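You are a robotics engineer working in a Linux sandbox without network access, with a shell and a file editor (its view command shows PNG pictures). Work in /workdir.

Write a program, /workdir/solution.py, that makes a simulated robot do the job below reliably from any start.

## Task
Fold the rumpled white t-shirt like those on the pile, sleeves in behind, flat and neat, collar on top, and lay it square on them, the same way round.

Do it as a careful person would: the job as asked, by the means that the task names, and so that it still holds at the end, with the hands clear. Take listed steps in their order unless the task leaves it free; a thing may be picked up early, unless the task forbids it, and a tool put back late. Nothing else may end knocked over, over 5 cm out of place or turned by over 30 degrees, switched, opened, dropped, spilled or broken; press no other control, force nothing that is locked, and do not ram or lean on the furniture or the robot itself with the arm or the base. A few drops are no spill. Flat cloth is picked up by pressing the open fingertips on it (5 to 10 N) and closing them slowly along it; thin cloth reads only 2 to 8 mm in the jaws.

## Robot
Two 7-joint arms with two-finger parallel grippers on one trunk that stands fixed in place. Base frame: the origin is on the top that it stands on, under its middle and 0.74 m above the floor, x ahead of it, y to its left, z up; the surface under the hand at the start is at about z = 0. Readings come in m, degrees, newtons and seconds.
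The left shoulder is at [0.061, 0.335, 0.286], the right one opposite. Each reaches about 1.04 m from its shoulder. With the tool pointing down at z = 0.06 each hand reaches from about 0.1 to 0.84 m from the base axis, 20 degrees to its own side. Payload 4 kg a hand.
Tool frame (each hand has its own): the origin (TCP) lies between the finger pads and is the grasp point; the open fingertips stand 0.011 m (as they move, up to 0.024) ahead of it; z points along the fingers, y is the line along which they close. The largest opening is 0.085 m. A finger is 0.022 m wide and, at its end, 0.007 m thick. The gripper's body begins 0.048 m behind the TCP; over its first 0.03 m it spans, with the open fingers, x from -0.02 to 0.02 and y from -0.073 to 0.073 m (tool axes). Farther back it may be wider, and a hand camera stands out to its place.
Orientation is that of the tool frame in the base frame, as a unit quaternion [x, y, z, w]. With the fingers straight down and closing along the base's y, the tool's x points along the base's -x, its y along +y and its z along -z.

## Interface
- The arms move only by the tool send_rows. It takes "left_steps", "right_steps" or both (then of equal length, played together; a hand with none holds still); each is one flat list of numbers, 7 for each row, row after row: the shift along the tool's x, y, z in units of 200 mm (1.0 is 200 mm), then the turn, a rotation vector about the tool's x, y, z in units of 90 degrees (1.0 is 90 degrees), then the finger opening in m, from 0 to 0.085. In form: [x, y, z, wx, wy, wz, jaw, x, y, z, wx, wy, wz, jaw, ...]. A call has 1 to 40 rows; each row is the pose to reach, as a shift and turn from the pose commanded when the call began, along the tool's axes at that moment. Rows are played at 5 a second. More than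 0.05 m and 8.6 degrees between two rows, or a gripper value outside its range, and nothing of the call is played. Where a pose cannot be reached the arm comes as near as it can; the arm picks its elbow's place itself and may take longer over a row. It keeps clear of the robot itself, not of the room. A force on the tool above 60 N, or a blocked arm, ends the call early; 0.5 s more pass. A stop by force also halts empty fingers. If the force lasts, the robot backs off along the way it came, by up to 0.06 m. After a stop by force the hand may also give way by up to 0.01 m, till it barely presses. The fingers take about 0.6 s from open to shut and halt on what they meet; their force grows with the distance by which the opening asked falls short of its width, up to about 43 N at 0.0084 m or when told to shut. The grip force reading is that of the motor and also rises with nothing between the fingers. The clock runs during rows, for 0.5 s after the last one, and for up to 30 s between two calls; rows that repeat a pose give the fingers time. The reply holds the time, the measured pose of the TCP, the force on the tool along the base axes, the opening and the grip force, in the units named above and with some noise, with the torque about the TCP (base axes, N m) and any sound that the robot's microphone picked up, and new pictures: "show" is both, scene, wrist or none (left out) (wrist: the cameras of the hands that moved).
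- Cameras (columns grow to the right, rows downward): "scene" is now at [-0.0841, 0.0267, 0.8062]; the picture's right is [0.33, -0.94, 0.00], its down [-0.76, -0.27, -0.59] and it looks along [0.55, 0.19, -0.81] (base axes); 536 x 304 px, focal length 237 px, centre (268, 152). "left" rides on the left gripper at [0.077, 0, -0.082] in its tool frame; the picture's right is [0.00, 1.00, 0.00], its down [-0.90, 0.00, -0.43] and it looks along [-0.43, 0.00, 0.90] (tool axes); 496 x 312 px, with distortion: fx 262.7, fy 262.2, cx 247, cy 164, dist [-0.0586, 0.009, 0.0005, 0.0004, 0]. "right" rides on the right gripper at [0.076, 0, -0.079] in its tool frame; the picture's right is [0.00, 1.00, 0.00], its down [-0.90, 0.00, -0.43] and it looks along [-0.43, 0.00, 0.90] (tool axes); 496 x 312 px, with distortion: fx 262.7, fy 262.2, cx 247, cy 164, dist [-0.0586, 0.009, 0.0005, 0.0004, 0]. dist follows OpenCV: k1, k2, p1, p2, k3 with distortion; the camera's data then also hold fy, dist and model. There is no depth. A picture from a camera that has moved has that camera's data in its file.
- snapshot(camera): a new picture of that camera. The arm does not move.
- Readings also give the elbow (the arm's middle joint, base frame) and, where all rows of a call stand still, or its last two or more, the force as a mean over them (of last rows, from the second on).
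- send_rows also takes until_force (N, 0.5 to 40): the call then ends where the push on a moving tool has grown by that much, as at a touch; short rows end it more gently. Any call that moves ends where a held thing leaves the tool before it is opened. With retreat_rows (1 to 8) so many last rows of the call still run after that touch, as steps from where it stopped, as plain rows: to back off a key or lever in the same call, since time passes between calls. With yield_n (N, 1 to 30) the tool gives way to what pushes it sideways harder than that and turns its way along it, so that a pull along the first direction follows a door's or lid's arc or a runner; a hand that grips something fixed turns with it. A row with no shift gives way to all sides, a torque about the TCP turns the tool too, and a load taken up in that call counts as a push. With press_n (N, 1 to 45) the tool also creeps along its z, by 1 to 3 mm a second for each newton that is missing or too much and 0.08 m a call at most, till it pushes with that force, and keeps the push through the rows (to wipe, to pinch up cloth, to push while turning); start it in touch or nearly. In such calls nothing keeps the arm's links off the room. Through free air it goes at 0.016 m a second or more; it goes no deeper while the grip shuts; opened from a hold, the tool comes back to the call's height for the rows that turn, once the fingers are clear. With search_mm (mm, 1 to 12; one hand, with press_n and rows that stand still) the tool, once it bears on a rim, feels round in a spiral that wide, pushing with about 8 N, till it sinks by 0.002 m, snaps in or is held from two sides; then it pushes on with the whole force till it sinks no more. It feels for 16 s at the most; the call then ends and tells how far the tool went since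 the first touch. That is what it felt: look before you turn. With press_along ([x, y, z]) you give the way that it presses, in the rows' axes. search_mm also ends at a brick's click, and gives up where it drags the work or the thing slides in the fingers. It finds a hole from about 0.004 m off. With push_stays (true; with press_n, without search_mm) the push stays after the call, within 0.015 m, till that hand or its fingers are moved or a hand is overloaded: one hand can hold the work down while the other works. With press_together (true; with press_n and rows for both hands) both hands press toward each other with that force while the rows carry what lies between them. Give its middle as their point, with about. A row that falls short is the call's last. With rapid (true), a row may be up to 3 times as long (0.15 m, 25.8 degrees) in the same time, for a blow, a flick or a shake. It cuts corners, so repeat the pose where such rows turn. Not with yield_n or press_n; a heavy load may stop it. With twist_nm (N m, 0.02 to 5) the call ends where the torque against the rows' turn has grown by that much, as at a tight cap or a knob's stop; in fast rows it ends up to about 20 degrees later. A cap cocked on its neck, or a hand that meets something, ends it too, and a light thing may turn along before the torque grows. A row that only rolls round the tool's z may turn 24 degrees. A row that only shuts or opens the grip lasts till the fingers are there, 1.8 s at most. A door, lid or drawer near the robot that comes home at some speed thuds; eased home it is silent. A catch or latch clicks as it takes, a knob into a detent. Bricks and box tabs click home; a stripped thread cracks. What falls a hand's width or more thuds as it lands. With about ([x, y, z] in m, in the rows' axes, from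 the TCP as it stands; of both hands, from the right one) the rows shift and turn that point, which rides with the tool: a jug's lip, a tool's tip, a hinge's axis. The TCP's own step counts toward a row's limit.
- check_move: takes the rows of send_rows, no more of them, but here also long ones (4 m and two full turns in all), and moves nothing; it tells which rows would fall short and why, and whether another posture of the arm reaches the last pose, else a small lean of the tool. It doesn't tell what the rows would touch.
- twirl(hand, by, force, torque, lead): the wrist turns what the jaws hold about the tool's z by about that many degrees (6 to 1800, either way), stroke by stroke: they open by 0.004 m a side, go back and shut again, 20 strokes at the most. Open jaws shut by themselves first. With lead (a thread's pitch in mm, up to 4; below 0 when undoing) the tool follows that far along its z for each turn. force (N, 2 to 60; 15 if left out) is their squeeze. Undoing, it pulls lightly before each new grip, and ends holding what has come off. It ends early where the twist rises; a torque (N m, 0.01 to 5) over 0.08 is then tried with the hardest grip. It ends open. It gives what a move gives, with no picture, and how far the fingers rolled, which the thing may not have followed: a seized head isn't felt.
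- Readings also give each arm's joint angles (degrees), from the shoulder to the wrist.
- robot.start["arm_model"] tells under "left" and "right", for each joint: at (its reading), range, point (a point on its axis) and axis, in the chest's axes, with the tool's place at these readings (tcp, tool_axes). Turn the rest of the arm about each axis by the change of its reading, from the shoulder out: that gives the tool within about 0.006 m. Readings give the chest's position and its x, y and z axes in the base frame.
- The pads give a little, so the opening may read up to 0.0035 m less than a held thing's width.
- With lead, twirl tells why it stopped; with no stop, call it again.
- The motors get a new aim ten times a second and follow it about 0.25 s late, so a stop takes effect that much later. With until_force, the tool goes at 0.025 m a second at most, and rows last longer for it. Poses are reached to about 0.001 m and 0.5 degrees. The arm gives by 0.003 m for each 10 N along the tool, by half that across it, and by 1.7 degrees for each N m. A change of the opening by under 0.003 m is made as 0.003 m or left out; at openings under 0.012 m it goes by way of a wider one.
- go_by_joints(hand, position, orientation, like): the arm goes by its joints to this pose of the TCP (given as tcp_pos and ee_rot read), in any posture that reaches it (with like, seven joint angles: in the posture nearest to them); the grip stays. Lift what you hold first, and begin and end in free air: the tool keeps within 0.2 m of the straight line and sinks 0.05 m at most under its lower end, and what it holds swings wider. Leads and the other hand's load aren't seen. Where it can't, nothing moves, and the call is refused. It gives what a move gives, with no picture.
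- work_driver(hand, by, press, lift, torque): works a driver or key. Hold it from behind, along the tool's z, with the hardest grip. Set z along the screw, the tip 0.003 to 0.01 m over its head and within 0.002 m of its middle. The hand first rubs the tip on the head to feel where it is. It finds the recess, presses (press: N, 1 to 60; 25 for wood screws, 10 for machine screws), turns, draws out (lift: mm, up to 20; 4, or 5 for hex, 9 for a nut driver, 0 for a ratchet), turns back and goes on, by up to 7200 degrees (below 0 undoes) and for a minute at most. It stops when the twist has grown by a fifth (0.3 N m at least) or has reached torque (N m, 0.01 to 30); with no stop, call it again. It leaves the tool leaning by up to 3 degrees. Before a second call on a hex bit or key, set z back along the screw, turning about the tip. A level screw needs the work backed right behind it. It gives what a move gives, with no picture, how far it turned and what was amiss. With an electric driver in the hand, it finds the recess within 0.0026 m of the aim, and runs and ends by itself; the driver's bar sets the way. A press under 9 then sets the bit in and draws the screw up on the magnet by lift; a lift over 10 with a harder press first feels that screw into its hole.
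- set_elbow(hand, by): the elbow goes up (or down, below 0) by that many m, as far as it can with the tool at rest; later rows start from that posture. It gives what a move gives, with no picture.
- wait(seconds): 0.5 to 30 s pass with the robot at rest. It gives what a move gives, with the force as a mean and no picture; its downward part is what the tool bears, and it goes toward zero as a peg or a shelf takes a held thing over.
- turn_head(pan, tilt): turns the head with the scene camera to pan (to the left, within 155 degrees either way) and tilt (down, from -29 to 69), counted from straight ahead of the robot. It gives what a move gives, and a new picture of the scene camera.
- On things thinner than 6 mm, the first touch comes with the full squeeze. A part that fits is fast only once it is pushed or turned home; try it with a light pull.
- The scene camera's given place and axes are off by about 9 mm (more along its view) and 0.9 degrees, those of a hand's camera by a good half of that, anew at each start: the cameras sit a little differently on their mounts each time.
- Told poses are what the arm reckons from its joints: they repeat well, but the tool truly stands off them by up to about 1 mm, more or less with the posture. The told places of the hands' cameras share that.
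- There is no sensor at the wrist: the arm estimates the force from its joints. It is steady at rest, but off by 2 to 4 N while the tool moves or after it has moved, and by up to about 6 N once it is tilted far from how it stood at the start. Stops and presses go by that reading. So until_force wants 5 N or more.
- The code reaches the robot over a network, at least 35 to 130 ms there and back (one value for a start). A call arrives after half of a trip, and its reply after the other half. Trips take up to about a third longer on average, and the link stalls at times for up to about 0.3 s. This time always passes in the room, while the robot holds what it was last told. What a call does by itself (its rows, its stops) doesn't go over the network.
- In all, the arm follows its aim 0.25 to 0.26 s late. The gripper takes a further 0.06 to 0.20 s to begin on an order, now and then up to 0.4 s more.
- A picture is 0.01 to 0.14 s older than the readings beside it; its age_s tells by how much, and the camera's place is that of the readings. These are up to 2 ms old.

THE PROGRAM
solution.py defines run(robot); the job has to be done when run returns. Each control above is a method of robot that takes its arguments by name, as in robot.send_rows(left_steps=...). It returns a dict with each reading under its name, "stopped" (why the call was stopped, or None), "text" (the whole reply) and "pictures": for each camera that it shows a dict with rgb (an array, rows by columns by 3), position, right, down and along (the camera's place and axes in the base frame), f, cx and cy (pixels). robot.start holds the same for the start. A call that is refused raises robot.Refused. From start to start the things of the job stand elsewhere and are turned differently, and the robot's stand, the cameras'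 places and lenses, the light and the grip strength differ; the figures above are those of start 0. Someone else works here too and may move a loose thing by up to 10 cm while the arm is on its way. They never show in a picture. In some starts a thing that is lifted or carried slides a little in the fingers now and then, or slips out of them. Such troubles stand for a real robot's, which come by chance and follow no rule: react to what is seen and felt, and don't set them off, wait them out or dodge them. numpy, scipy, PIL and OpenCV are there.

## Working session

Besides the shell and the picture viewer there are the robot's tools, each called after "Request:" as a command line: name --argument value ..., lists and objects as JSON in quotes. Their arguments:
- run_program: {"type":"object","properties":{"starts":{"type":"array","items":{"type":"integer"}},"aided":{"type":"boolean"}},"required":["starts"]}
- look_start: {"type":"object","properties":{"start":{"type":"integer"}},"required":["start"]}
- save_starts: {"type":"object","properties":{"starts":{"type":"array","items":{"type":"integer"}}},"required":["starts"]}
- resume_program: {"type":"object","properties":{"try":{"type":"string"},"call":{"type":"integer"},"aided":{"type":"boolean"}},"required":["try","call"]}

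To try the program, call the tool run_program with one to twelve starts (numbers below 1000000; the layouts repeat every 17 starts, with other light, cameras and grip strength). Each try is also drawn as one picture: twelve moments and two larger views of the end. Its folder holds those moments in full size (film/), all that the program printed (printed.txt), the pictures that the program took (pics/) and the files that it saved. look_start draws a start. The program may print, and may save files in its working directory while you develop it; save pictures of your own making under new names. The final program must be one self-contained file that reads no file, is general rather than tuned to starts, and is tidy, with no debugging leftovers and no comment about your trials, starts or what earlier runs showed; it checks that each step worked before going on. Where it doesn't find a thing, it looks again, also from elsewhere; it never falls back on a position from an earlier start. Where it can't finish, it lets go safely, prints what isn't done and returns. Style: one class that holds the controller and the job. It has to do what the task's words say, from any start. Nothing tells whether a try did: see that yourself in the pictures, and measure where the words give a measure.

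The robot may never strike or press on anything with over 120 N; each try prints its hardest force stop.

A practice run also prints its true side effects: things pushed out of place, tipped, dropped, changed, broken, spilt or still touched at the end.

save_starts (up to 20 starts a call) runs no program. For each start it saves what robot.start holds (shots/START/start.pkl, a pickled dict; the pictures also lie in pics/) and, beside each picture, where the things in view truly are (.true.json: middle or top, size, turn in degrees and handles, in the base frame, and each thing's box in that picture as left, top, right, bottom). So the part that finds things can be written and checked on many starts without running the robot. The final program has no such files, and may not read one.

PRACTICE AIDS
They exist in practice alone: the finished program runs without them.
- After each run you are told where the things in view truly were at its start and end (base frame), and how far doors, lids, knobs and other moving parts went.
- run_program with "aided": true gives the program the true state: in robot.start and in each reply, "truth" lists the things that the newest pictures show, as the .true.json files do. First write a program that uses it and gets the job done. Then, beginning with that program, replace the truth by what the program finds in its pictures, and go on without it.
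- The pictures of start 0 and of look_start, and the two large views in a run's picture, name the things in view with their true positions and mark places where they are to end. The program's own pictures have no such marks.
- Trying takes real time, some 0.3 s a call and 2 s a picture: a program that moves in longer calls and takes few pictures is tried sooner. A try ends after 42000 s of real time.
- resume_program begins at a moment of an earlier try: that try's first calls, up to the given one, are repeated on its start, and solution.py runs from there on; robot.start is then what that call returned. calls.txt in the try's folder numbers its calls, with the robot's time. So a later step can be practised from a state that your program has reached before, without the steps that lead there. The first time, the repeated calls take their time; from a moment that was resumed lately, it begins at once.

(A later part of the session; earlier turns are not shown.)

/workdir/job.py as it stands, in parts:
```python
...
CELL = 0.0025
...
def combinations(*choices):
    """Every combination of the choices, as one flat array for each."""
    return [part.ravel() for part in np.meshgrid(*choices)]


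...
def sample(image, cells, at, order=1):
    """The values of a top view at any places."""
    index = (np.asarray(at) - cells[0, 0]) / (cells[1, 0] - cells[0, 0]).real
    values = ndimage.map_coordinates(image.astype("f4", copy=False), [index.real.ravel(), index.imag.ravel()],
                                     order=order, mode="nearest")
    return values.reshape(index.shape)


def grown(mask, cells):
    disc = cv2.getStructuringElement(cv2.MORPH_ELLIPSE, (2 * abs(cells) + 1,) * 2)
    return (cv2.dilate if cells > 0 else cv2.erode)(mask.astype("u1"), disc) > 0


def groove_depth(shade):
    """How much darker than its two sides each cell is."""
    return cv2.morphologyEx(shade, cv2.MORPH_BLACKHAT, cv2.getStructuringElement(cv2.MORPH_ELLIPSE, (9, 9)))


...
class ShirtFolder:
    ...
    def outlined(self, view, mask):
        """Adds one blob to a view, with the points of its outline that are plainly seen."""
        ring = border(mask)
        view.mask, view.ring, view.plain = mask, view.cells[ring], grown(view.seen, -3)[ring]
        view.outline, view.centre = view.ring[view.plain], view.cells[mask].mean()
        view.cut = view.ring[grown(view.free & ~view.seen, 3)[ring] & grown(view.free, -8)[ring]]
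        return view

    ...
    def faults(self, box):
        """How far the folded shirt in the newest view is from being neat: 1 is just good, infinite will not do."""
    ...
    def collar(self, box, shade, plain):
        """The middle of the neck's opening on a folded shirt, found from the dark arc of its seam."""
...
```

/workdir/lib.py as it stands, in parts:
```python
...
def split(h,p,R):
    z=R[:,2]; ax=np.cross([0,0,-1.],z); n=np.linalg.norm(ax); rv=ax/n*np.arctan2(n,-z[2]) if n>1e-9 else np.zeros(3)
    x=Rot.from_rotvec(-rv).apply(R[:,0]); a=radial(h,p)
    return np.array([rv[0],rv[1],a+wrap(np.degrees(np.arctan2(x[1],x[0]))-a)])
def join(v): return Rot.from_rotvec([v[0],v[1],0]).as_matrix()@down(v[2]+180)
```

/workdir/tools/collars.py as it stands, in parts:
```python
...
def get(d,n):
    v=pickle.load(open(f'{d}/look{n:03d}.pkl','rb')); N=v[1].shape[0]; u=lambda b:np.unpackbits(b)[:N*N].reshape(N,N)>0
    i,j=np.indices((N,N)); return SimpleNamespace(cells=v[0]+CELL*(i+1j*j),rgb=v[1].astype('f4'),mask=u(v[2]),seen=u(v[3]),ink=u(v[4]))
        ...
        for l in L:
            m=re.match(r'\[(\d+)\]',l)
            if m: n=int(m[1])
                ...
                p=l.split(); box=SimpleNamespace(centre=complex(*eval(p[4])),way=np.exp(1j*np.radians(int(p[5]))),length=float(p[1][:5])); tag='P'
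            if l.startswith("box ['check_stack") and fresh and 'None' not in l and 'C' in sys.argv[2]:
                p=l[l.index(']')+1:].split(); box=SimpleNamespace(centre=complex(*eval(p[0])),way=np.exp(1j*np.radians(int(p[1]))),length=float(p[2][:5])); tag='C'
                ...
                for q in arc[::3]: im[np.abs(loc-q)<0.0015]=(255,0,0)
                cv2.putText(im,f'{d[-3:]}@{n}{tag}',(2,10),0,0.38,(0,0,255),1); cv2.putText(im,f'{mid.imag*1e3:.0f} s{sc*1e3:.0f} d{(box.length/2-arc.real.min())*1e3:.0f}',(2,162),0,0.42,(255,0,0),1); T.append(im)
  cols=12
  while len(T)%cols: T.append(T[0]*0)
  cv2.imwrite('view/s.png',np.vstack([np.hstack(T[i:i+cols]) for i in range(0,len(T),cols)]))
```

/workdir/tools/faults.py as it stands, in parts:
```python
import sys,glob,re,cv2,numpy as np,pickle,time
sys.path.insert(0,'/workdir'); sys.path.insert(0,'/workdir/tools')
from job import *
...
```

```bash
cd /workdir && sed -n 1012,1062p job.py; sed -n 1268,1306p job.py; sed -n 564,590p job.py
```

```text
    def edge_near(view, at, inward, limit=0.05):
        """Where a line toward the cloth meets its edge near a place; None if it does not."""
        line = at + inward * np.arange(-limit, limit + 0.02, 0.001)
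        covered = sample(view.mask, view.cells, line[:, None] + inward * 1j * np.array([-0.006, 0, 0.006])).mean(1) > 0.5
        starts = np.flatnonzero(~covered[:-21] & covered[1:-20] & covered[20:-1])
        return line[min(starts, key=lambda i: abs(line[i] - at))] if len(starts) else None

    def pairs_to_hold(self, view, fit):
        """Shoulders or hem corners that lie free, and which way their front will face when lifted."""
        normal, offset = np.exp(1j * fit.rest[0]), fit.rest[1]
        pairs = []
        for name, (spot, sense, _) in HOLDS.items():
            spots = np.array([spot, np.conj(spot)])
            bites = spots + sense * BITE
            beyond, opposite = dot(bites - MIDDLE, normal) - offset, self.mirrored(bites, normal, offset)
            covered = (self.pattern_distance(opposite) < 0) & (np.abs(opposite.imag) < HALF_WIDTH) & (np.abs(beyond) > 0.04)
            if covered.any() or (beyond.min() < -0.015 and beyond.max() > 0.015):
                continue
            lies = (lambda at: self.mirrored(at, normal, offset)) if beyond.sum() > 0 else (lambda at: at)
            inward = fit.way * unit(lies(bites[0]) - lies(spots[0]))
            edges = [self.edge_near(view, fit.origin + fit.way * lies(s), inward) for s in spots]
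            if None in edges:
                continue
            local = lies((view.cells[view.ink & grown(view.mask, -2)] - fit.origin) / fit.way)
            chest = (local.real > 0.17) & (local.real < (0.36 if name == "shoulders" else 0.25))
            face_up = chest.sum() * CELL ** 2 > 1.2e-4
            pairs.append(SimpleNamespace(name=name, held=np.array(edges) + BITE * inward, inward=inward,
                                         front=inward if face_up else -inward))
        return pairs

    def grips_on_outline(self, view):
        """Places on the outline to pinch, their inward directions, and their merit: cuffs are best, then the hem."""
        ring = ndimage.gaussian_filter1d(view.ring.real, 2, mode="wrap") + 1j * ndimage.gaussian_filter1d(
            view.ring.imag, 2, mode="wrap")
        inward = 1j * unit(np.roll(ring, -6) - np.roll(ring, 6))
        if sample(view.mask, view.cells, ring + 0.008 * inward).mean() < 0.5:
            inward = -inward
        patch = ring[:, None, None] + inward[:, None, None] * (
            np.arange(0.002, 0.026, 0.001)[:, None] + 1j * np.linspace(-0.016, 0.016, 9))
        shade = sample(np.log(view.rgb.max(-1) + 4), view.cells, patch)
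        line = np.minimum(shade[:, :-8], shade[:, 8:]) - shade[:, 4:-4]
        stitched = np.clip(np.percentile(line, 30, axis=2).max(1) / 0.08, 0, 1)
        stitched *= sample(view.ink, view.cells, patch).mean((1, 2)) < 0.05
        hem = np.clip(ndimage.uniform_filter1d(stitched, 111, mode="wrap") / 0.2 - 1, 0, 1)
        disc = grid(0, 0.045, 0.006).ravel()
        bulk = sample(view.mask, view.cells, ring[:, None] + disc[np.abs(disc) < 0.045]).mean(1)
        firm = sample(view.mask, view.cells, patch[:, -8:]).mean((1, 2)) > 0.9
        merit = np.where(view.plain & firm, stitched - 0.6 * hem + 2 * (0.5 - bulk), -9)
        peaks = np.flatnonzero(merit == ndimage.maximum_filter1d(merit, 15, mode="wrap"))
        best = peaks[np.argsort(-merit[peaks])[:8]]
        return ring[best], inward[best], merit[best]

    def places_to_lay(self, name):
        """Good places to fold the shirt at, with lengths of drag, if it is laid there by the named corners."""
        if self.folding_places is None:
            handled = np.array([0.03 + 0.12j, 0.03 - 0.12j, 0.3 + 0.2j, 0.3 - 0.2j, 0.38])
            origin, way, cost = self.placements(self.shirt_points(), handled, 8, 0.025)
            cost = cost + self.folding_cost(origin, way)[1]
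            origin, way, cost = (part[np.argsort(cost)[:130]] for part in (origin, way, cost))
            astray = origin + 0.015 * way * np.exp(2j * np.pi / 3 * np.arange(3))[:, None]
            hardest = self.folding_cost(astray.ravel(), np.tile(way, 3))[0].reshape(3, -1)
            self.folding_places = origin, way, cost + np.clip(hardest - 0.6 * FEASIBLE, 0, FEASIBLE).mean(0)
        index, drag = combinations(np.arange(len(self.folding_places[0])), [0.065, 0.13])
        origin, way, cost = (part[index] for part in self.folding_places)
        cost = cost + 4 * (np.abs(origin + MIDDLE * way - self.shunned[:, None]) < 0.025).sum(0)
        spot, sense, drop = HOLDS[name]
        held = np.array([spot, np.conj(spot)]) + sense * (BITE - LAG)
        at = held[:, None] + sense * (drop + drag)[:, None, None] * np.array([1, 0])
        cost = cost + self.crowding(origin + way * at[:, :, 0].mean(1), way, np.array([-0.16j, 0, 0.16j]), 0.0) - 20 * drag
        descent = self.plan(origin[:, None, None] + way[:, None, None] * at, FINGER + np.array([drop + 0.025, 0.008]),
                            way[:, None, None]).cost
        best = np.argsort(cost + descent)[:60]
        return origin[best], way[best], drag[best], cost[best]

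    def plan_laying(self, view, pairs, wanted):
        """The best way to lift the shirt by a pair of corners and lay it face down where it can be folded."""
        options = []
        for pair in pairs:
            (spot, sense, drop), places = HOLDS[pair.name], self.places_to_lay(pair.name)
            above = (pair.held.mean() + 2 * view.centre) / 3
            index, lifted = combinations(np.arange(len(places[0])), [above, pair.held.mean(), (above + EASY_SPOT) / 2, EASY_SPOT])
            origin, way, drag, cost = (part[index] for part in places)
            line = unit(pair.held[0] - pair.held[1])
            front = 1j * line * np.sign(dot(pair.front, 1j * line))
            end = origin + way * (spot.real + sense * (BITE - LAG))
            plan = self.plan(*self.laying(pair.held, pair.inward, lifted, end, -sense * way, -sense * way / front,
                                          drop, drag, 0.008))
            plan.middle, plan.drag = origin + MIDDLE * way, drag
            cost = cost + 8 * (pair.name != wanted) + 5 * np.abs(lifted - above) + np.abs(plan.middle - view.centre)
            options.append(SimpleNamespace(name=pair.name, **vars(self.choose(plan, cost))))
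        return over(margin, room, 0.02).max(1) + 0.1 * over(margin, room, 0.02).sum(1)

    def placements(self, points, handled, count, margin=0.03):
        """Roomy places and turns for cloth whose handled points are to be in reach."""
        spots = grid(0.3, 0.6, 0.015).ravel()
        spots = spots[(self.room(spots) > 0.06) & (spots.real > 0)]
        found = []
        for way in np.exp(1j * np.radians(np.arange(0, 360, 7.5))):
            origin = spots - way * points.mean()
            reach = np.abs((origin[:, None] + way * handled)[..., None] - np.array(list(BASE.values())))
            awkward = over(reach, 0.58, 0.06) + over(0.3, reach, 0.07)
            found.append((origin, np.full(len(origin), way), awkward.min(-1).max(-1) + 0.3 * awkward.mean((-1, -2))))
        origin, way, awkward = (np.array(part) for part in zip(*found))
        crowding = np.array([self.crowding(*row, points, margin) for row in zip(origin, way)])
        picks = []
        for turn, cost in enumerate(crowding + awkward):
            for _ in range(count):
                best = cost.argmin()
                if cost[best] < (crowding + awkward).min() + 20:
                    picks.append((turn, best))
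                cost = cost + 2.0 * np.exp(-(np.abs(origin[turn] - origin[turn, best]) / 0.04) ** 2)
                cost[best] = np.inf
        picks = tuple(np.array(picks).T)
        return origin[picks], way[picks], crowding[picks]

    # ------------------------------------------------------------------ seeing
```

```bash
cd /workdir && grep -a "^OVERHANG" runs/034*/log.txt | cut -c14-; python3 - <<'EOF'
import glob,json,pickle
f=sorted(glob.glob('/workdir/shots/*/pics/*scene*.true.json'))[:1] or sorted(glob.glob('/workdir/shots/*/*.true.json'))[:1]
print(f); print(open(f[0]).read()[:1800])
EOF
for d in runs/022_start*; do grep -a -A1 "^FINISHED" $d/log.txt | grep -a TRUE | tail -1 | cut -c1-420; done | head -5
```

```text
t528/log.txt:OVERHANG [[0.01, -0.002], [0.011, 0.005]]
t528/log.txt:OVERHANG [[0.002, -0.003], [0.016, 0.003]]
t528/log.txt:OVERHANG [[0.002, -0.002], [0.011, 0.003]]
t529/log.txt:OVERHANG [[0.004, -0.002], [0.01, 0.011]]
t529/log.txt:OVERHANG [[0.003, -0.002], [0.01, 0.009]]
t532/log.txt:OVERHANG [[0.003, -0.004], [0.002, 0.006]]
t534/log.txt:OVERHANG [[0.004, -0.003], [0.001, 0.005]]
t534/log.txt:OVERHANG [[0.004, -0.003], [0.001, 0.004]]
t535/log.txt:OVERHANG [[-0.001, 0.002], [0.002, 0.009]]
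t536/log.txt:OVERHANG [[0.004, 0.0], [0.002, 0.0]]
t536/log.txt:OVERHANG [[0.004, 0.0], [0.002, 0.001]]
t537/log.txt:OVERHANG [[-0.0, -0.006], [0.01, 0.013]]
t538/log.txt:OVERHANG [[0.002, 0.0], [0.012, 0.007]]
t538/log.txt:OVERHANG [[-0.003, 0.002], [0.011, 0.006]]
t538/log.txt:OVERHANG [[-0.003, 0.002], [0.011, 0.007]]
t540/log.txt:OVERHANG [[0.005, -0.0], [0.009, 0.008]]
t540/log.txt:OVERHANG [[0.005, -0.002], [0.013, 0.006]]
t540/log.txt:OVERHANG [[0.006, -0.002], [0.006, 0.006]]
t540/log.txt:OVERHANG [[0.006, -0.002], [0.006, 0.006]]
t541/log.txt:OVERHANG [[-0.002, -0.002], [0.014, 0.002]]
t541/log.txt:OVERHANG [[-0.002, -0.002], [0.016, 0.002]]
t541/log.txt:OVERHANG [[-0.001, -0.003], [0.01, 0.001]]
t541/log.txt:OVERHANG [[-0.001, -0.003], [0.013, 0.0]]
t542/log.txt:OVERHANG [[-0.001, 0.001], [0.005, 0.007]]
t542/log.txt:OVERHANG [[-0.001, 0.001], [0.006, 0.007]]
['/workdir/shots/0/pics/000_scene.true.json']
{"time_s": 0.0, "things": [{"name": "white printed t-shirt", "centre": [0.438, 0.297, 0.024], "corners": [[0.451, 0.426, 0.012], [0.343, 0.248, 0.011], [0.445, 0.18, 0.001], [0.536, 0.369, 0.027]], "top_z": 0.068, "own_corners": [[0.456, 0.322, 0.001], [0.431, 0.317, 0.001], [0.415, 0.248, 0.001], [0.399, 0.37, 0.007]], "lies_open": 0.23, "neck": [0.477, 0.251, 0.01], "box": [220, 125, 274, 173]}, {"name": "folded t-shirt", "centre": [0.504, 0.668, 0.031], "size": [0.189, 0.229, 0.021], "yaw": -133.0, "tilt": 0, "foot_top_z": [0.021, 0.042], "box": [169, 97, 202, 130]}, {"name": "folded t-shirt", "centre": [0.514, 0.664, 0.01], "size": [0.189, 0.229, 0.021], "yaw": -136.0, "tilt": 0, "foot_top_z": [-0.002, 0.022], "box": [175, 102, 204, 132]}]}
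   TRUE {'centre': [0.312, 0.428, 0.055], 'corners': [[0.294, 0.559, 0.053], [0.186, 0.41, 0.063], [0.335, 0.293, 0.067], [0.439, 0.429, 0.071]], 'top_z': 0.079, 'own_corners': [[0.394, 0.383, 0.053], [0.363, 0.34, 0.051], [0.292, 0.37, 0.05], [0.338, 0.468, 0.05]], 'lies_open': 0.26, 'neck': [0.384, 0.358, 0.047]}
   TRUE {'centre': [0.235, 0.233, 0.056], 'corners': [[0.143, 0.316, 0.043], [0.143, 0.15, 0.056], [0.329, 0.149, 0.067], [0.334, 0.313, 0.064]], 'top_z': 0.082, 'own_corners': [[0.329, 0.253, 0.057], [0.331, 0.2, 0.05], [0.236, 0.156, 0.05], [0.232, 0.32, 0.044]], 'lies_open': 0.24, 'neck': [0.336, 0.225, 0.049]}
   TRUE {'centre': [0.496, -0.28, 0.056], 'corners': [[0.625, -0.275, 0.057], [0.502, -0.153, 0.051], [0.363, -0.294, 0.077], [0.488, -0.404, 0.057]], 'top_z': 0.088, 'own_corners': [[0.447, -0.372, 0.053], [0.399, -0.316, 0.06], [0.44, -0.208, 0.052], [0.539, -0.318, 0.05]], 'lies_open': 0.25, 'neck': [0.425, -0.35, 0.058]}
   TRUE {'centre': [0.657, -0.371, 0.057], 'corners': [[0.678, -0.26, 0.066], [0.53, -0.352, 0.061], [0.632, -0.496, 0.057], [0.786, -0.379, 0.049]], 'top_z': 0.09, 'own_corners': [[0.599, -0.446, 0.059], [0.547, -0.348, 0.056], [0.613, -0.307, 0.058], [0.711, -0.423, 0.056]], 'lies_open': 0.24, 'neck': [0.57, -0.414, 0.062]}
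   TRUE {'centre': [0.44, 0.644, 0.055], 'corners': [[0.427, 0.772, 0.05], [0.312, 0.647, 0.047], [0.459, 0.517, 0.064], [0.567, 0.635, 0.066]], 'top_z': 0.08, 'own_corners': [[0.531, 0.596, 0.05], [0.5, 0.562, 0.054], [0.39, 0.602, 0.053], [0.468, 0.711, 0.05]], 'lies_open': 0.25, 'neck': [0.516, 0.58, 0.053]}
```

```bash
cd /workdir && python3 - <<'EOF'
import glob,re,numpy as np
R=[]
for run in ('020','021','022','033','034'):
  for d in sorted(glob.glob(f'runs/{run}_start*')):
    L=open(d+'/log.txt').read().split('\n'); p=None
    for i,l in enumerate(L):
        if l.startswith('packet'): p=float(l.split()[1][:5])
        if l.startswith('CARRY') and 'bite' in l: bite=float(l.split()[-1])
        if l.startswith('HANDLE carry') and p:
            W=[];out='';k=i+1
            while k<len(L) and not L[k].startswith(('HANDLE','not good')):
                if 'move<go<pinch' in L[k] and not W: W=[float(re.search(r' w(\S+)',x)[1]) for x in L[k+1:k+3] if x.startswith('     ')]
                if L[k].startswith('trying'): out+=' '+L[k][14:40]
                if L[k].startswith('FAULTS check_stack'): out+=' '+' '.join(f for f in L[k].split()[2:] if re.search(r'[\d.]+$',f) and float(re.search(r'-?[\d.]+$',f)[0])>0.8); break
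                k+=1
            R.append((p,run,d[-3:],W,out))
for r in sorted(R): print(*r)
EOF
```

```text
0.19 020 265 [0.0, 0.0016]  the cloth was not caught
0.19 020 265 [0.0016, 0.0059] 
0.19 020 265 [0.0049, 0.0065] 
0.199 022 411 [0.0056, 0.0084]  corners0.87 overhang1.39
0.199 034 528 [0.0092, 0.0125]  bulges0.97 overhang1.02
0.2 033 526 [0.0075, 0.0084]  pleats0.84 middle0.85 corners0.83 overhang0.93
0.201 022 409 [0.0081, 0.0081]  pleats1.34 bulges0.83 corners1.01 overhang1.10
0.202 022 413 []  the right hand cannot get 
0.202 022 413 [0.0104, 0.0083] 
0.203 022 422 [0.0067, 0.009]  
0.203 034 528 [0.0099, 0.0088]  pleats2.50 collar0.94
0.204 022 411 [0.0077, 0.0084]  
0.204 033 515 [0.0085, 0.0068]  corners0.87 overhang1.93
0.204 033 522 [0.0072, 0.0081]  overhang0.84
0.205 020 266 [0.0035, 0.0012] 
0.205 020 266 [0.0041, 0.0023] 
0.205 020 266 [0.0049, 0.0064] 
0.205 020 294 [0.004, 0.0036] 
0.205 020 294 [0.0079, 0.0065] 
0.205 022 412 [0.0082, 0.009]  corners0.86 overhang0.98
0.205 022 418 [0.0087, 0.0072]  pleats3.97 bulges1.08 corners0.96 size1.10 overhang1.32
0.205 022 422 []  the arms cannot do that th
0.205 033 515 [0.0085, 0.0064]  
0.205 033 523 [0.0092, 0.0092]  pleats1.38 bulges0.91 overhang0.93
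0.205 034 541 [0.0076, 0.008]  
0.206 022 422 []  the arms cannot do that th
0.206 022 422 []  the arms cannot do that th
0.206 033 520 [0.0095, 0.0088]  
0.206 034 540 [0.0084, 0.0104]  pleats1.88
0.206 034 542 [0.0092, 0.0095]  
0.207 020 284 [0.0, 0.0051] 
0.207 020 284 [0.0035, 0.0045] 
0.207 020 284 [0.0048, 0.0061] 
0.207 022 422 []  the arms cannot do that th
0.207 033 518 [0.0083, 0.008]  pleats3.44 bulges0.87
0.207 033 523 [0.008, 0.008]  pleats0.88
0.209 020 257 [0.002, 0.0032] 
0.209 020 257 [0.0072, 0.0056] 
0.209 020 257 [0.0076, 0.0052] 
0.209 021 344 [0.0084, 0.0076] 
0.209 033 510 [0.0071, 0.0075]  
0.209 033 514 [0.0088, 0.0092]  overhang0.83
0.209 034 538 [0.0085, 0.0092]  middle0.86
0.21 022 411 [0.0049, 0.008]  too few layers were caught
0.21 022 413 [0.0077, 0.0065]  pleats1.06 bulges0.93 corners1.18 size2.23 overhang3.86
0.21 022 413 [0.008, 0.0077]  bulges0.94
0.21 034 537 [0.008, 0.0104]  size0.84 overhang0.84
0.21 034 538 [0.0085, 0.0075]  bulges0.95 corners1.01
0.21 034 541 [0.0076, 0.0071]  overhang0.90
0.211 020 267 [0.0, 0.0036]  the cloth was not caught
0.211 020 267 [0.0, 0.004] 
0.211 020 267 [0.006, 0.0032] 
0.211 021 353 [0.054, 0.0544]  
0.211 033 522 [0.0088, 0.0072] 
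0.211 034 534 [0.0076, 0.0084]  
0.212 022 409 [0.0083, 0.0083]  
0.212 033 514 [0.0108, 0.008]  size1.07 overhang1.09
0.212 033 518 [0.009, 0.0064]  
0.212 033 522 []  the arms would fall short
0.212 034 529 [0.007, 0.0078]  
0.212 034 532 [0.0073, 0.0079]  
0.213 021 350 [0.0076, 0.0061]  corners0.92 overhang1.43
0.213 022 412 [0.0062, 0.009]  overhang0.89
0.213 022 416 [0.0058, 0.0061]  pleats1.03
0.213 022 418 [0.0072, 0.0076]  
0.213 033 513 [0.0104, 0.0099]  
0.213 034 535 [0.0066, 0.0077]  
0.214 021 343 [0.0061, 0.0054]  pleats2.50 overhang0.87
0.214 022 421 [0.0068, 0.0079]  
0.214 022 421 [0.0068, 0.0083]  
0.214 022 424 [0.0079, 0.006]  
0.215 020 258 [0.0032, 0.0023] 
0.215 020 258 [0.0049, 0.0]  the right hand cannot get 
0.215 020 258 [0.0049, 0.0059] 
0.215 020 263 [0.0, 0.003]  the cloth was not caught
0.215 020 263 [0.0, 0.0044]  the cloth was not caught
0.215 020 263 [0.0037, 0.0063] 
0.215 020 281 [0.0023, 0.0] 
0.215 020 281 [0.0036, 0.004] 
0.215 020 281 [0.0043, 0.0]  the cloth was not caught
0.215 022 414 [0.0086, 0.0097]  
0.215 022 416 [0.0051, 0.0067]  too few layers were caught
0.215 022 424 [0.006, 0.0067]  
0.216 021 345 [0.0056, 0.0071] 
0.216 021 347 [0.0068, 0.008]  pleats0.84 corners1.08 overhang1.04
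0.216 021 352 [0.0041, 0.006]  pleats1.78
0.216 021 354 [0.0068, 0.0064]  bulges0.99 corners1.00 size1.01 overhang2.08
0.216 022 414 [0.0076, 0.0086]  
0.216 033 516 [0.0076, 0.008]  
0.216 034 540 [0.0084, 0.0084]  
0.217 020 264 [0.0021, 0.0]  the cloth was not caught
0.217 020 264 [0.0045, 0.0]  the cloth was not caught
0.217 020 264 [0.0045, 0.0045] 
0.217 021 345 [0.0069, 0.0064]  pleats2.19
0.217 034 536 [0.008, 0.0072]  
0.218 021 340 [0.006, 0.008]  pleats1.06
0.218 021 341 [0.0092, 0.0073]  
0.218 021 356 []  the left hand cannot get t
0.219 021 356 []  the arms cannot do that th
0.219 022 415 [0.0068, 0.0064]  
0.219 022 416 [0.007, 0.0083]  size0.93 overhang1.09
0.219 034 540 [0.008, 0.0096]  pleats2.66 overhang0.83
0.22 021 345 []  the right hand cannot get 
0.221 020 260 [0.0, 0.0035]  the cloth was not caught
0.221 020 260 [0.0, 0.0047]  the cloth was not caught
0.221 020 260 [0.0035, 0.0] 
0.221 021 347 [0.0072, 0.008]  size0.96 overhang1.35
0.221 021 356 []  the arms cannot do that th
0.221 021 356 []  the arms cannot do that th
0.221 021 356 []  the arms cannot do that th
0.221 021 356 []  the left hand cannot get t
0.221 033 511 [0.0072, 0.0094]  
0.222 021 343 [0.0061, 0.0071]  pleats1.72 overhang0.96
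0.222 021 356 []  the arms cannot do that th
0.223 021 356 []  the arms cannot do that th
0.224 021 356 []  the arms cannot do that th
0.226 021 348 [0.0041, 0.0041]  pleats4.22 bulges3.42 middle1.62 corners2.39 size3.56 overhang6.30
0.226 021 348 [0.0544, 0.0541]  a move ended early: out of
0.228 021 344 []  the arms cannot do that th
0.229 021 344 []  the arms cannot do that th
0.23 021 344 []  the arms cannot do that th
0.231 021 344 []  the arms cannot do that th
0.231 021 344 []  the arms cannot do that th
```

```bash
cd /workdir && cat > tools/symm.py <<'EOF'
import sys,glob,re,cv2,numpy as np,pickle,time
sys.path.insert(0,'/workdir'); sys.path.insert(0,'/workdir/tools')
from job import *
from collars import get
j=ShirtFolder.__new__(ShirtFolder); j.pile=SimpleNamespace(length=0.219,width=0.185); T=[]
for run in sys.argv[1].split(','):
    for d in sorted(glob.glob(f'runs/{run}_start*')):
        n=0; fresh=False
        for l in open(d+'/log.txt'):
            m=re.match(r'\[(\d+)\]',l)
            if m: n=int(m[1])
            if l.startswith('HANDLE carry'): fresh=True
            if l.startswith("box ['check_stack") and fresh and 'None' not in l:
                p=l[l.index(']')+1:].split(); box=SimpleNamespace(centre=complex(*eval(p[0])),way=np.exp(1j*np.radians(int(p[1]))),length=float(p[2][:5]),width=float(p[2][6:]),fill=float(p[6]))
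                fresh=False
                try: v=get(d,n)
                except Exception: continue
                v.free=v.seen; j.view=j.outlined(v,v.mask); j.loaded=True; f=j.faults(box)
                if max(f.values())>1.15: continue
                ink=v.ink&grown(v.mask,-2); plain,shade=grown(v.mask,-3)&~grown(ink,2),np.log(v.rgb.max(-1)+4)
                c=j.collar(box,shade,plain)
                fine,coarse=(cv2.GaussianBlur(shade*plain,(0,0),b)/(cv2.GaussianBlur(plain.astype('f4'),(0,0),b)+1e-4) for b in (1.0,4))
                g=groove_depth(np.where(plain,fine,coarse))*plain
                loc=(v.cells-box.centre)/box.way-c
                # shoulders: beside the neckband
                sh=(np.abs(loc.imag)>0.062)&(loc.real>-0.04)&grown(v.mask,-4)
                a=((g>0.12)&sh).sum()*CELL**2*1e4
                e=cv2.GaussianBlur(np.minimum(g,0.3),(0,0),2)
                pts=combinations(np.arange(-0.04,0.03,CELL),np.arange(0,0.09,CELL)); q=pts[0]+1j*pts[1]
                s=min(np.percentile(np.abs(sample(e,v.cells,box.centre+box.way*(c+q*t))-sample(e,v.cells,box.centre+box.way*(c+q.conj()*t))),97) for t in np.exp(1j*np.array([-0.15,-0.07,0,0.07,0.15])))
                step=0.0015; A=np.arange(-0.125,0.125,step); B=np.arange(-0.11,0.11,step); at=(box.centre+box.way*(-A[:,None]-1j*B[None,:])-v.cells[0,0])/CELL
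                im=cv2.remap(v.rgb,at.imag.astype('f4'),at.real.astype('f4'),cv2.INTER_CUBIC)[...,::-1]; im=np.clip((im/np.median(im[60:100,50:100])-1)*300+175,0,255).astype('u1')
                cv2.putText(im,f'{d[-3:]}@{n}',(2,10),0,0.38,(0,0,255),1); cv2.putText(im,f's{s*1e3:.0f} a{a:.1f} f{max(f.values()):.1f}',(2,162),0,0.42,(255,0,0),1); T.append(({'s':s,'a':a}[sys.argv[2]],im))
T=[t[1] for t in sorted(T,key=lambda t:t[0])]; cols=12
while len(T)%cols: T.append(T[0]*0)
cv2.imwrite('view/s.png',np.vstack([np.hstack(T[i:i+cols]) for i in range(0,len(T),cols)]))
EOF
python3 tools/symm.py 021,022,033,034 s
```

```text
(no output)
```

View /workdir/view/s.png

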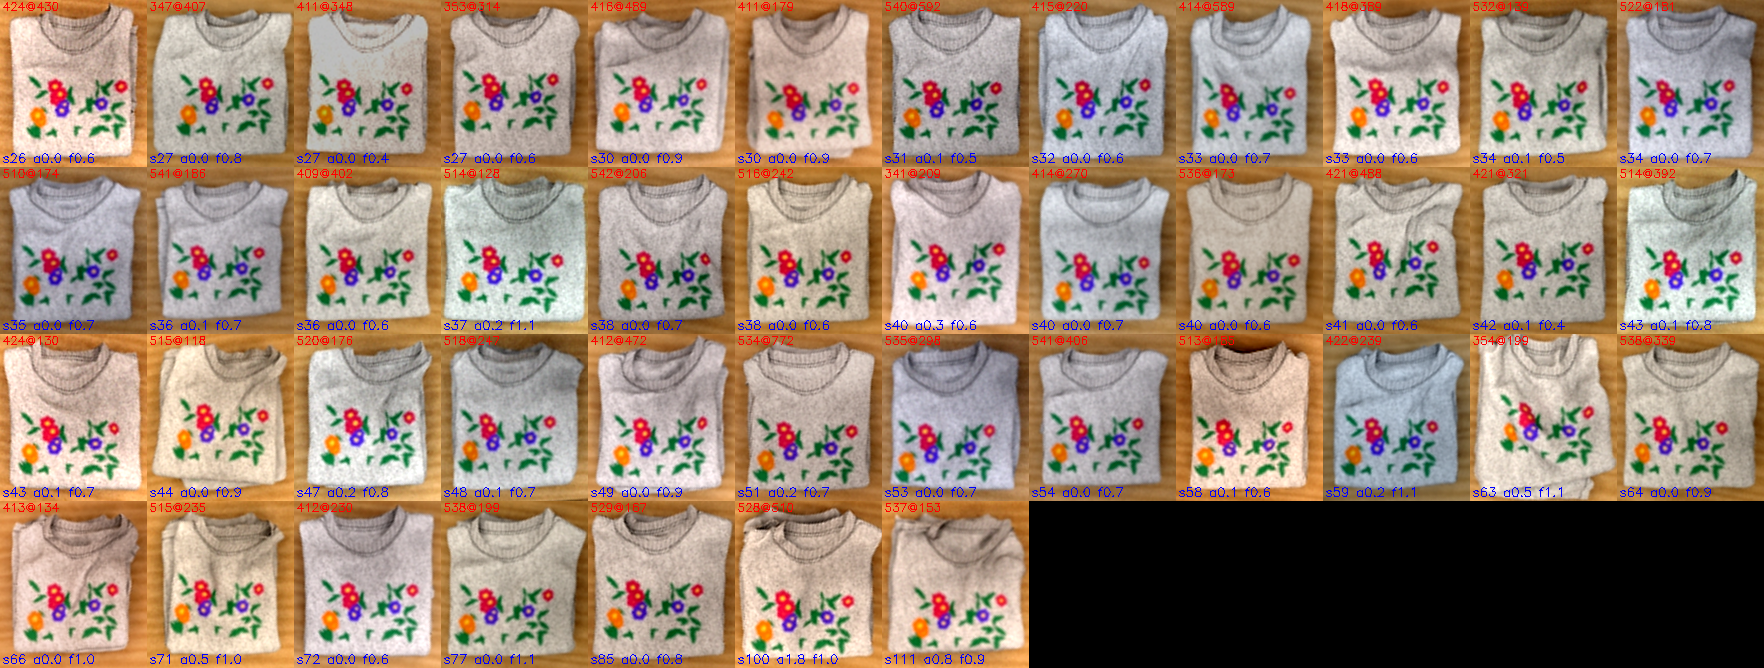

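```bash
cd /workdir && wc -l job.py && grep -n "    def " job.py | awk '{print $1,$3}' | tr '\n' ' ' | cut -c1-6000
```

```text
1795 job.py
179: __init__(self, 199: joints(self, 202: pose_of(self, 209: chain(self, 222: posture(self, 232: on_forearm(v): 245: follow(self, 259: strain(self, 278: bar(self, 282: wall_gap(self, 292: distances(a, 296: clash(self, 306: rows_through(self, 318: steps_for(self, 331: in_reach(self, 342: rows_at_once(self, 351: move(self, 377: rests(self, 383: route(self, 418: travel(self, 434: parking(self, 447: room(self, 456: easiest_poses(self, 485: awkwardness(p): 489: rehearse(self, 512: plan(self, 543: risk_to_pile(self, 549: choose(self, 561: crowding(self, 566: placements(self, 591: hiders(self, 609: picture(self, 615: flattened(picture, 630: top_view(self, 660: merged(views): 668: blobs(view, 677: pan_round(self, 685: warmth(rgb, 691: find_table(self): 697: steps(way): 714: check_walls(self): 724: refine_edges(self, 743: likely_places(self): 752: eye_pose(camera, 758: viewpoint(self, 764: shoot_from(self, 768: watch(self, 786: calibrate(self, 808: calibrate_cameras(self): 815: box_round(view, 829: find_pile(self): 841: measure_pile(self, 854: feel_pile(self): 868: box_in_view(self, 877: pile_in_view(self, 887: pile_has_moved(self): 904: height_from(self, 913: outlined(self, 921: look(self, 947: pattern_distance(self, 951: mirrored(at, 954: creased_distance(self, 959: list_creases(self): 969: fitted(view, 971: misses(p, 981: recognise(self, 1001: flat_fit(self, 1012: edge_near(view, 1019: pairs_to_hold(self, 1042: grips_on_outline(self, 1066: holds(self, 1069: still_there(self, 1082: pinching(p, 1089: approach(self, 1106: pinch(self, 1110: go(*stages): 1125: handle(self, 1141: recovering(self): 1149: let_go(self): 1170: laying(held, 1182: draw_out(self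, 1204: far_ends(view, 1211: spreading_places(self): 1224: open_up(self, 1236: folding_cost(self, 1238: cost_of(ways, 1256: dragging_cost(self, 1265: shirt_points(self): 1269: places_to_lay(self, 1291: plan_laying(self, 1309: flaws(self, 1316: bare(part, 1333: spread_out(self): 1376: side_fold(edges, 1385: half_fold(edges, 1393: plan_fold(self, 1399: sticking_out(self, 1413: refit(self, 1415: distance(at, 1432: toward_neck(view, 1443: fold_sides(self, 1470: plan_half_fold(self, 1480: fold_in_half(self, 1506: map_pushes(self): 1528: push_cost(shift, 1534: blocking(self, 1539: places_for_pile(self, 1546: plan_pushes(self, 1562: push_pile(self, 1576: slide_pile(self, 1593: pile_astray(self): 1598: return_pile(self, 1602: packet(self, 1609: faults(self, 1633: collar(self, 1644: shortfall(self, 1648: insist_on(self, 1654: packet_grips(self, 1659: plan_carrying(self, 1671: stacking_cost(self, 1680: carry(self, 1684: put_aside(self, 1693: stack(self, 1719: check_stack(self): 1734: take_off(self): 1750: survey(self): 1765: fold_and_stack(self): 1783: run(self): 
```

```bash
cd /workdir && cat tools/e.py && cat tools/mockall.sh && cat tools/symm.py
```

```text
class Ed:
    def __init__(s,f): s.f=f; s.s=open(f).read()
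    def rep(s,a,b,n=1):
        assert s.s.count(a)>=1,a
        assert n is None or s.s.count(a)==n,(s.s.count(a),a)
        s.s=s.s.replace(a,b)
    def between(s,a,b,new):
        i=s.s.index(a); j=s.s.index(b,i); s.s=s.s[:i]+new+s.s[j:]
    def save(s): open(s.f,'w').write(s.s)
#!/bin/bash
cd /workdir; export OMP_NUM_THREADS=1 OPENBLAS_NUM_THREADS=1
python3 -u tools/mock.py ${3:-7,4,1,2,3,5,6,0,8} "$1" "${2:-dict()}" > view/mockA.txt 2>&1 &
python3 -u tools/mock.py ${4:-10,16,11,12,13,14,15,9} "$1" "${2:-dict()}" > view/mockB.txt 2>&1; wait
cat view/mockA.txt view/mockB.txt | grep -v audit | sed "s/[(',]//g; s/)/,/g" | cut -c1-220 | uniq -c | sed 's/^ *1 //'
import sys,glob,re,cv2,numpy as np,pickle,time
sys.path.insert(0,'/workdir'); sys.path.insert(0,'/workdir/tools')
from job import *
from collars import get
j=ShirtFolder.__new__(ShirtFolder); j.pile=SimpleNamespace(length=0.219,width=0.185); T=[]
for run in sys.argv[1].split(','):
    for d in sorted(glob.glob(f'runs/{run}_start*')):
        n=0; fresh=False
        for l in open(d+'/log.txt'):
            m=re.match(r'\[(\d+)\]',l)
            if m: n=int(m[1])
            if l.startswith('HANDLE carry'): fresh=True
            if l.startswith("box ['check_stack") and fresh and 'None' not in l:
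                p=l[l.index(']')+1:].split(); box=SimpleNamespace(centre=complex(*eval(p[0])),way=np.exp(1j*np.radians(int(p[1]))),length=float(p[2][:5]),width=float(p[2][6:]),fill=float(p[6]))
                fresh=False
                try: v=get(d,n)
                except Exception: continue
                v.free=v.seen; j.view=j.outlined(v,v.mask); j.loaded=True; f=j.faults(box)
                if max(f.values())>1.15: continue
                ink=v.ink&grown(v.mask,-2); plain,shade=grown(v.mask,-3)&~grown(ink,2),np.log(v.rgb.max(-1)+4)
                c=j.collar(box,shade,plain)
                fine,coarse=(cv2.GaussianBlur(shade*plain,(0,0),b)/(cv2.GaussianBlur(plain.astype('f4'),(0,0),b)+1e-4) for b in (1.0,4))
                g=groove_depth(np.where(plain,fine,coarse))*plain
                loc=(v.cells-box.centre)/box.way-c
                # shoulders: beside the neckband
                sh=(np.abs(loc.imag)>0.062)&(loc.real>-0.04)&grown(v.mask,-4)
                a=((g>0.12)&sh).sum()*CELL**2*1e4
                e=cv2.GaussianBlur(np.minimum(g,0.3),(0,0),2)
                pts=combinations(np.arange(-0.04,0.03,CELL),np.arange(0,0.09,CELL)); q=pts[0]+1j*pts[1]
                s=min(np.percentile(np.abs(sample(e,v.cells,box.centre+box.way*(c+q*t))-sample(e,v.cells,box.centre+box.way*(c+q.conj()*t))),97) for t in np.exp(1j*np.array([-0.15,-0.07,0,0.07,0.15])))
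                step=0.0015; A=np.arange(-0.125,0.125,step); B=np.arange(-0.11,0.11,step); at=(box.centre+box.way*(-A[:,None]-1j*B[None,:])-v.cells[0,0])/CELL
                im=cv2.remap(v.rgb,at.imag.astype('f4'),at.real.astype('f4'),cv2.INTER_CUBIC)[...,::-1]; im=np.clip((im/np.median(im[60:100,50:100])-1)*300+175,0,255).astype('u1')
                cv2.putText(im,f'{d[-3:]}@{n}',(2,10),0,0.38,(0,0,255),1); cv2.putText(im,f's{s*1e3:.0f} a{a:.1f} f{max(f.values()):.1f}',(2,162),0,0.42,(255,0,0),1); T.append(({'s':s,'a':a}[sys.argv[2]],im))
T=[t[1] for t in sorted(T,key=lambda t:t[0])]; cols=12
while len(T)%cols: T.append(T[0]*0)
cv2.imwrite('view/s.png',np.vstack([np.hstack(T[i:i+cols]) for i in range(0,len(T),cols)]))
```

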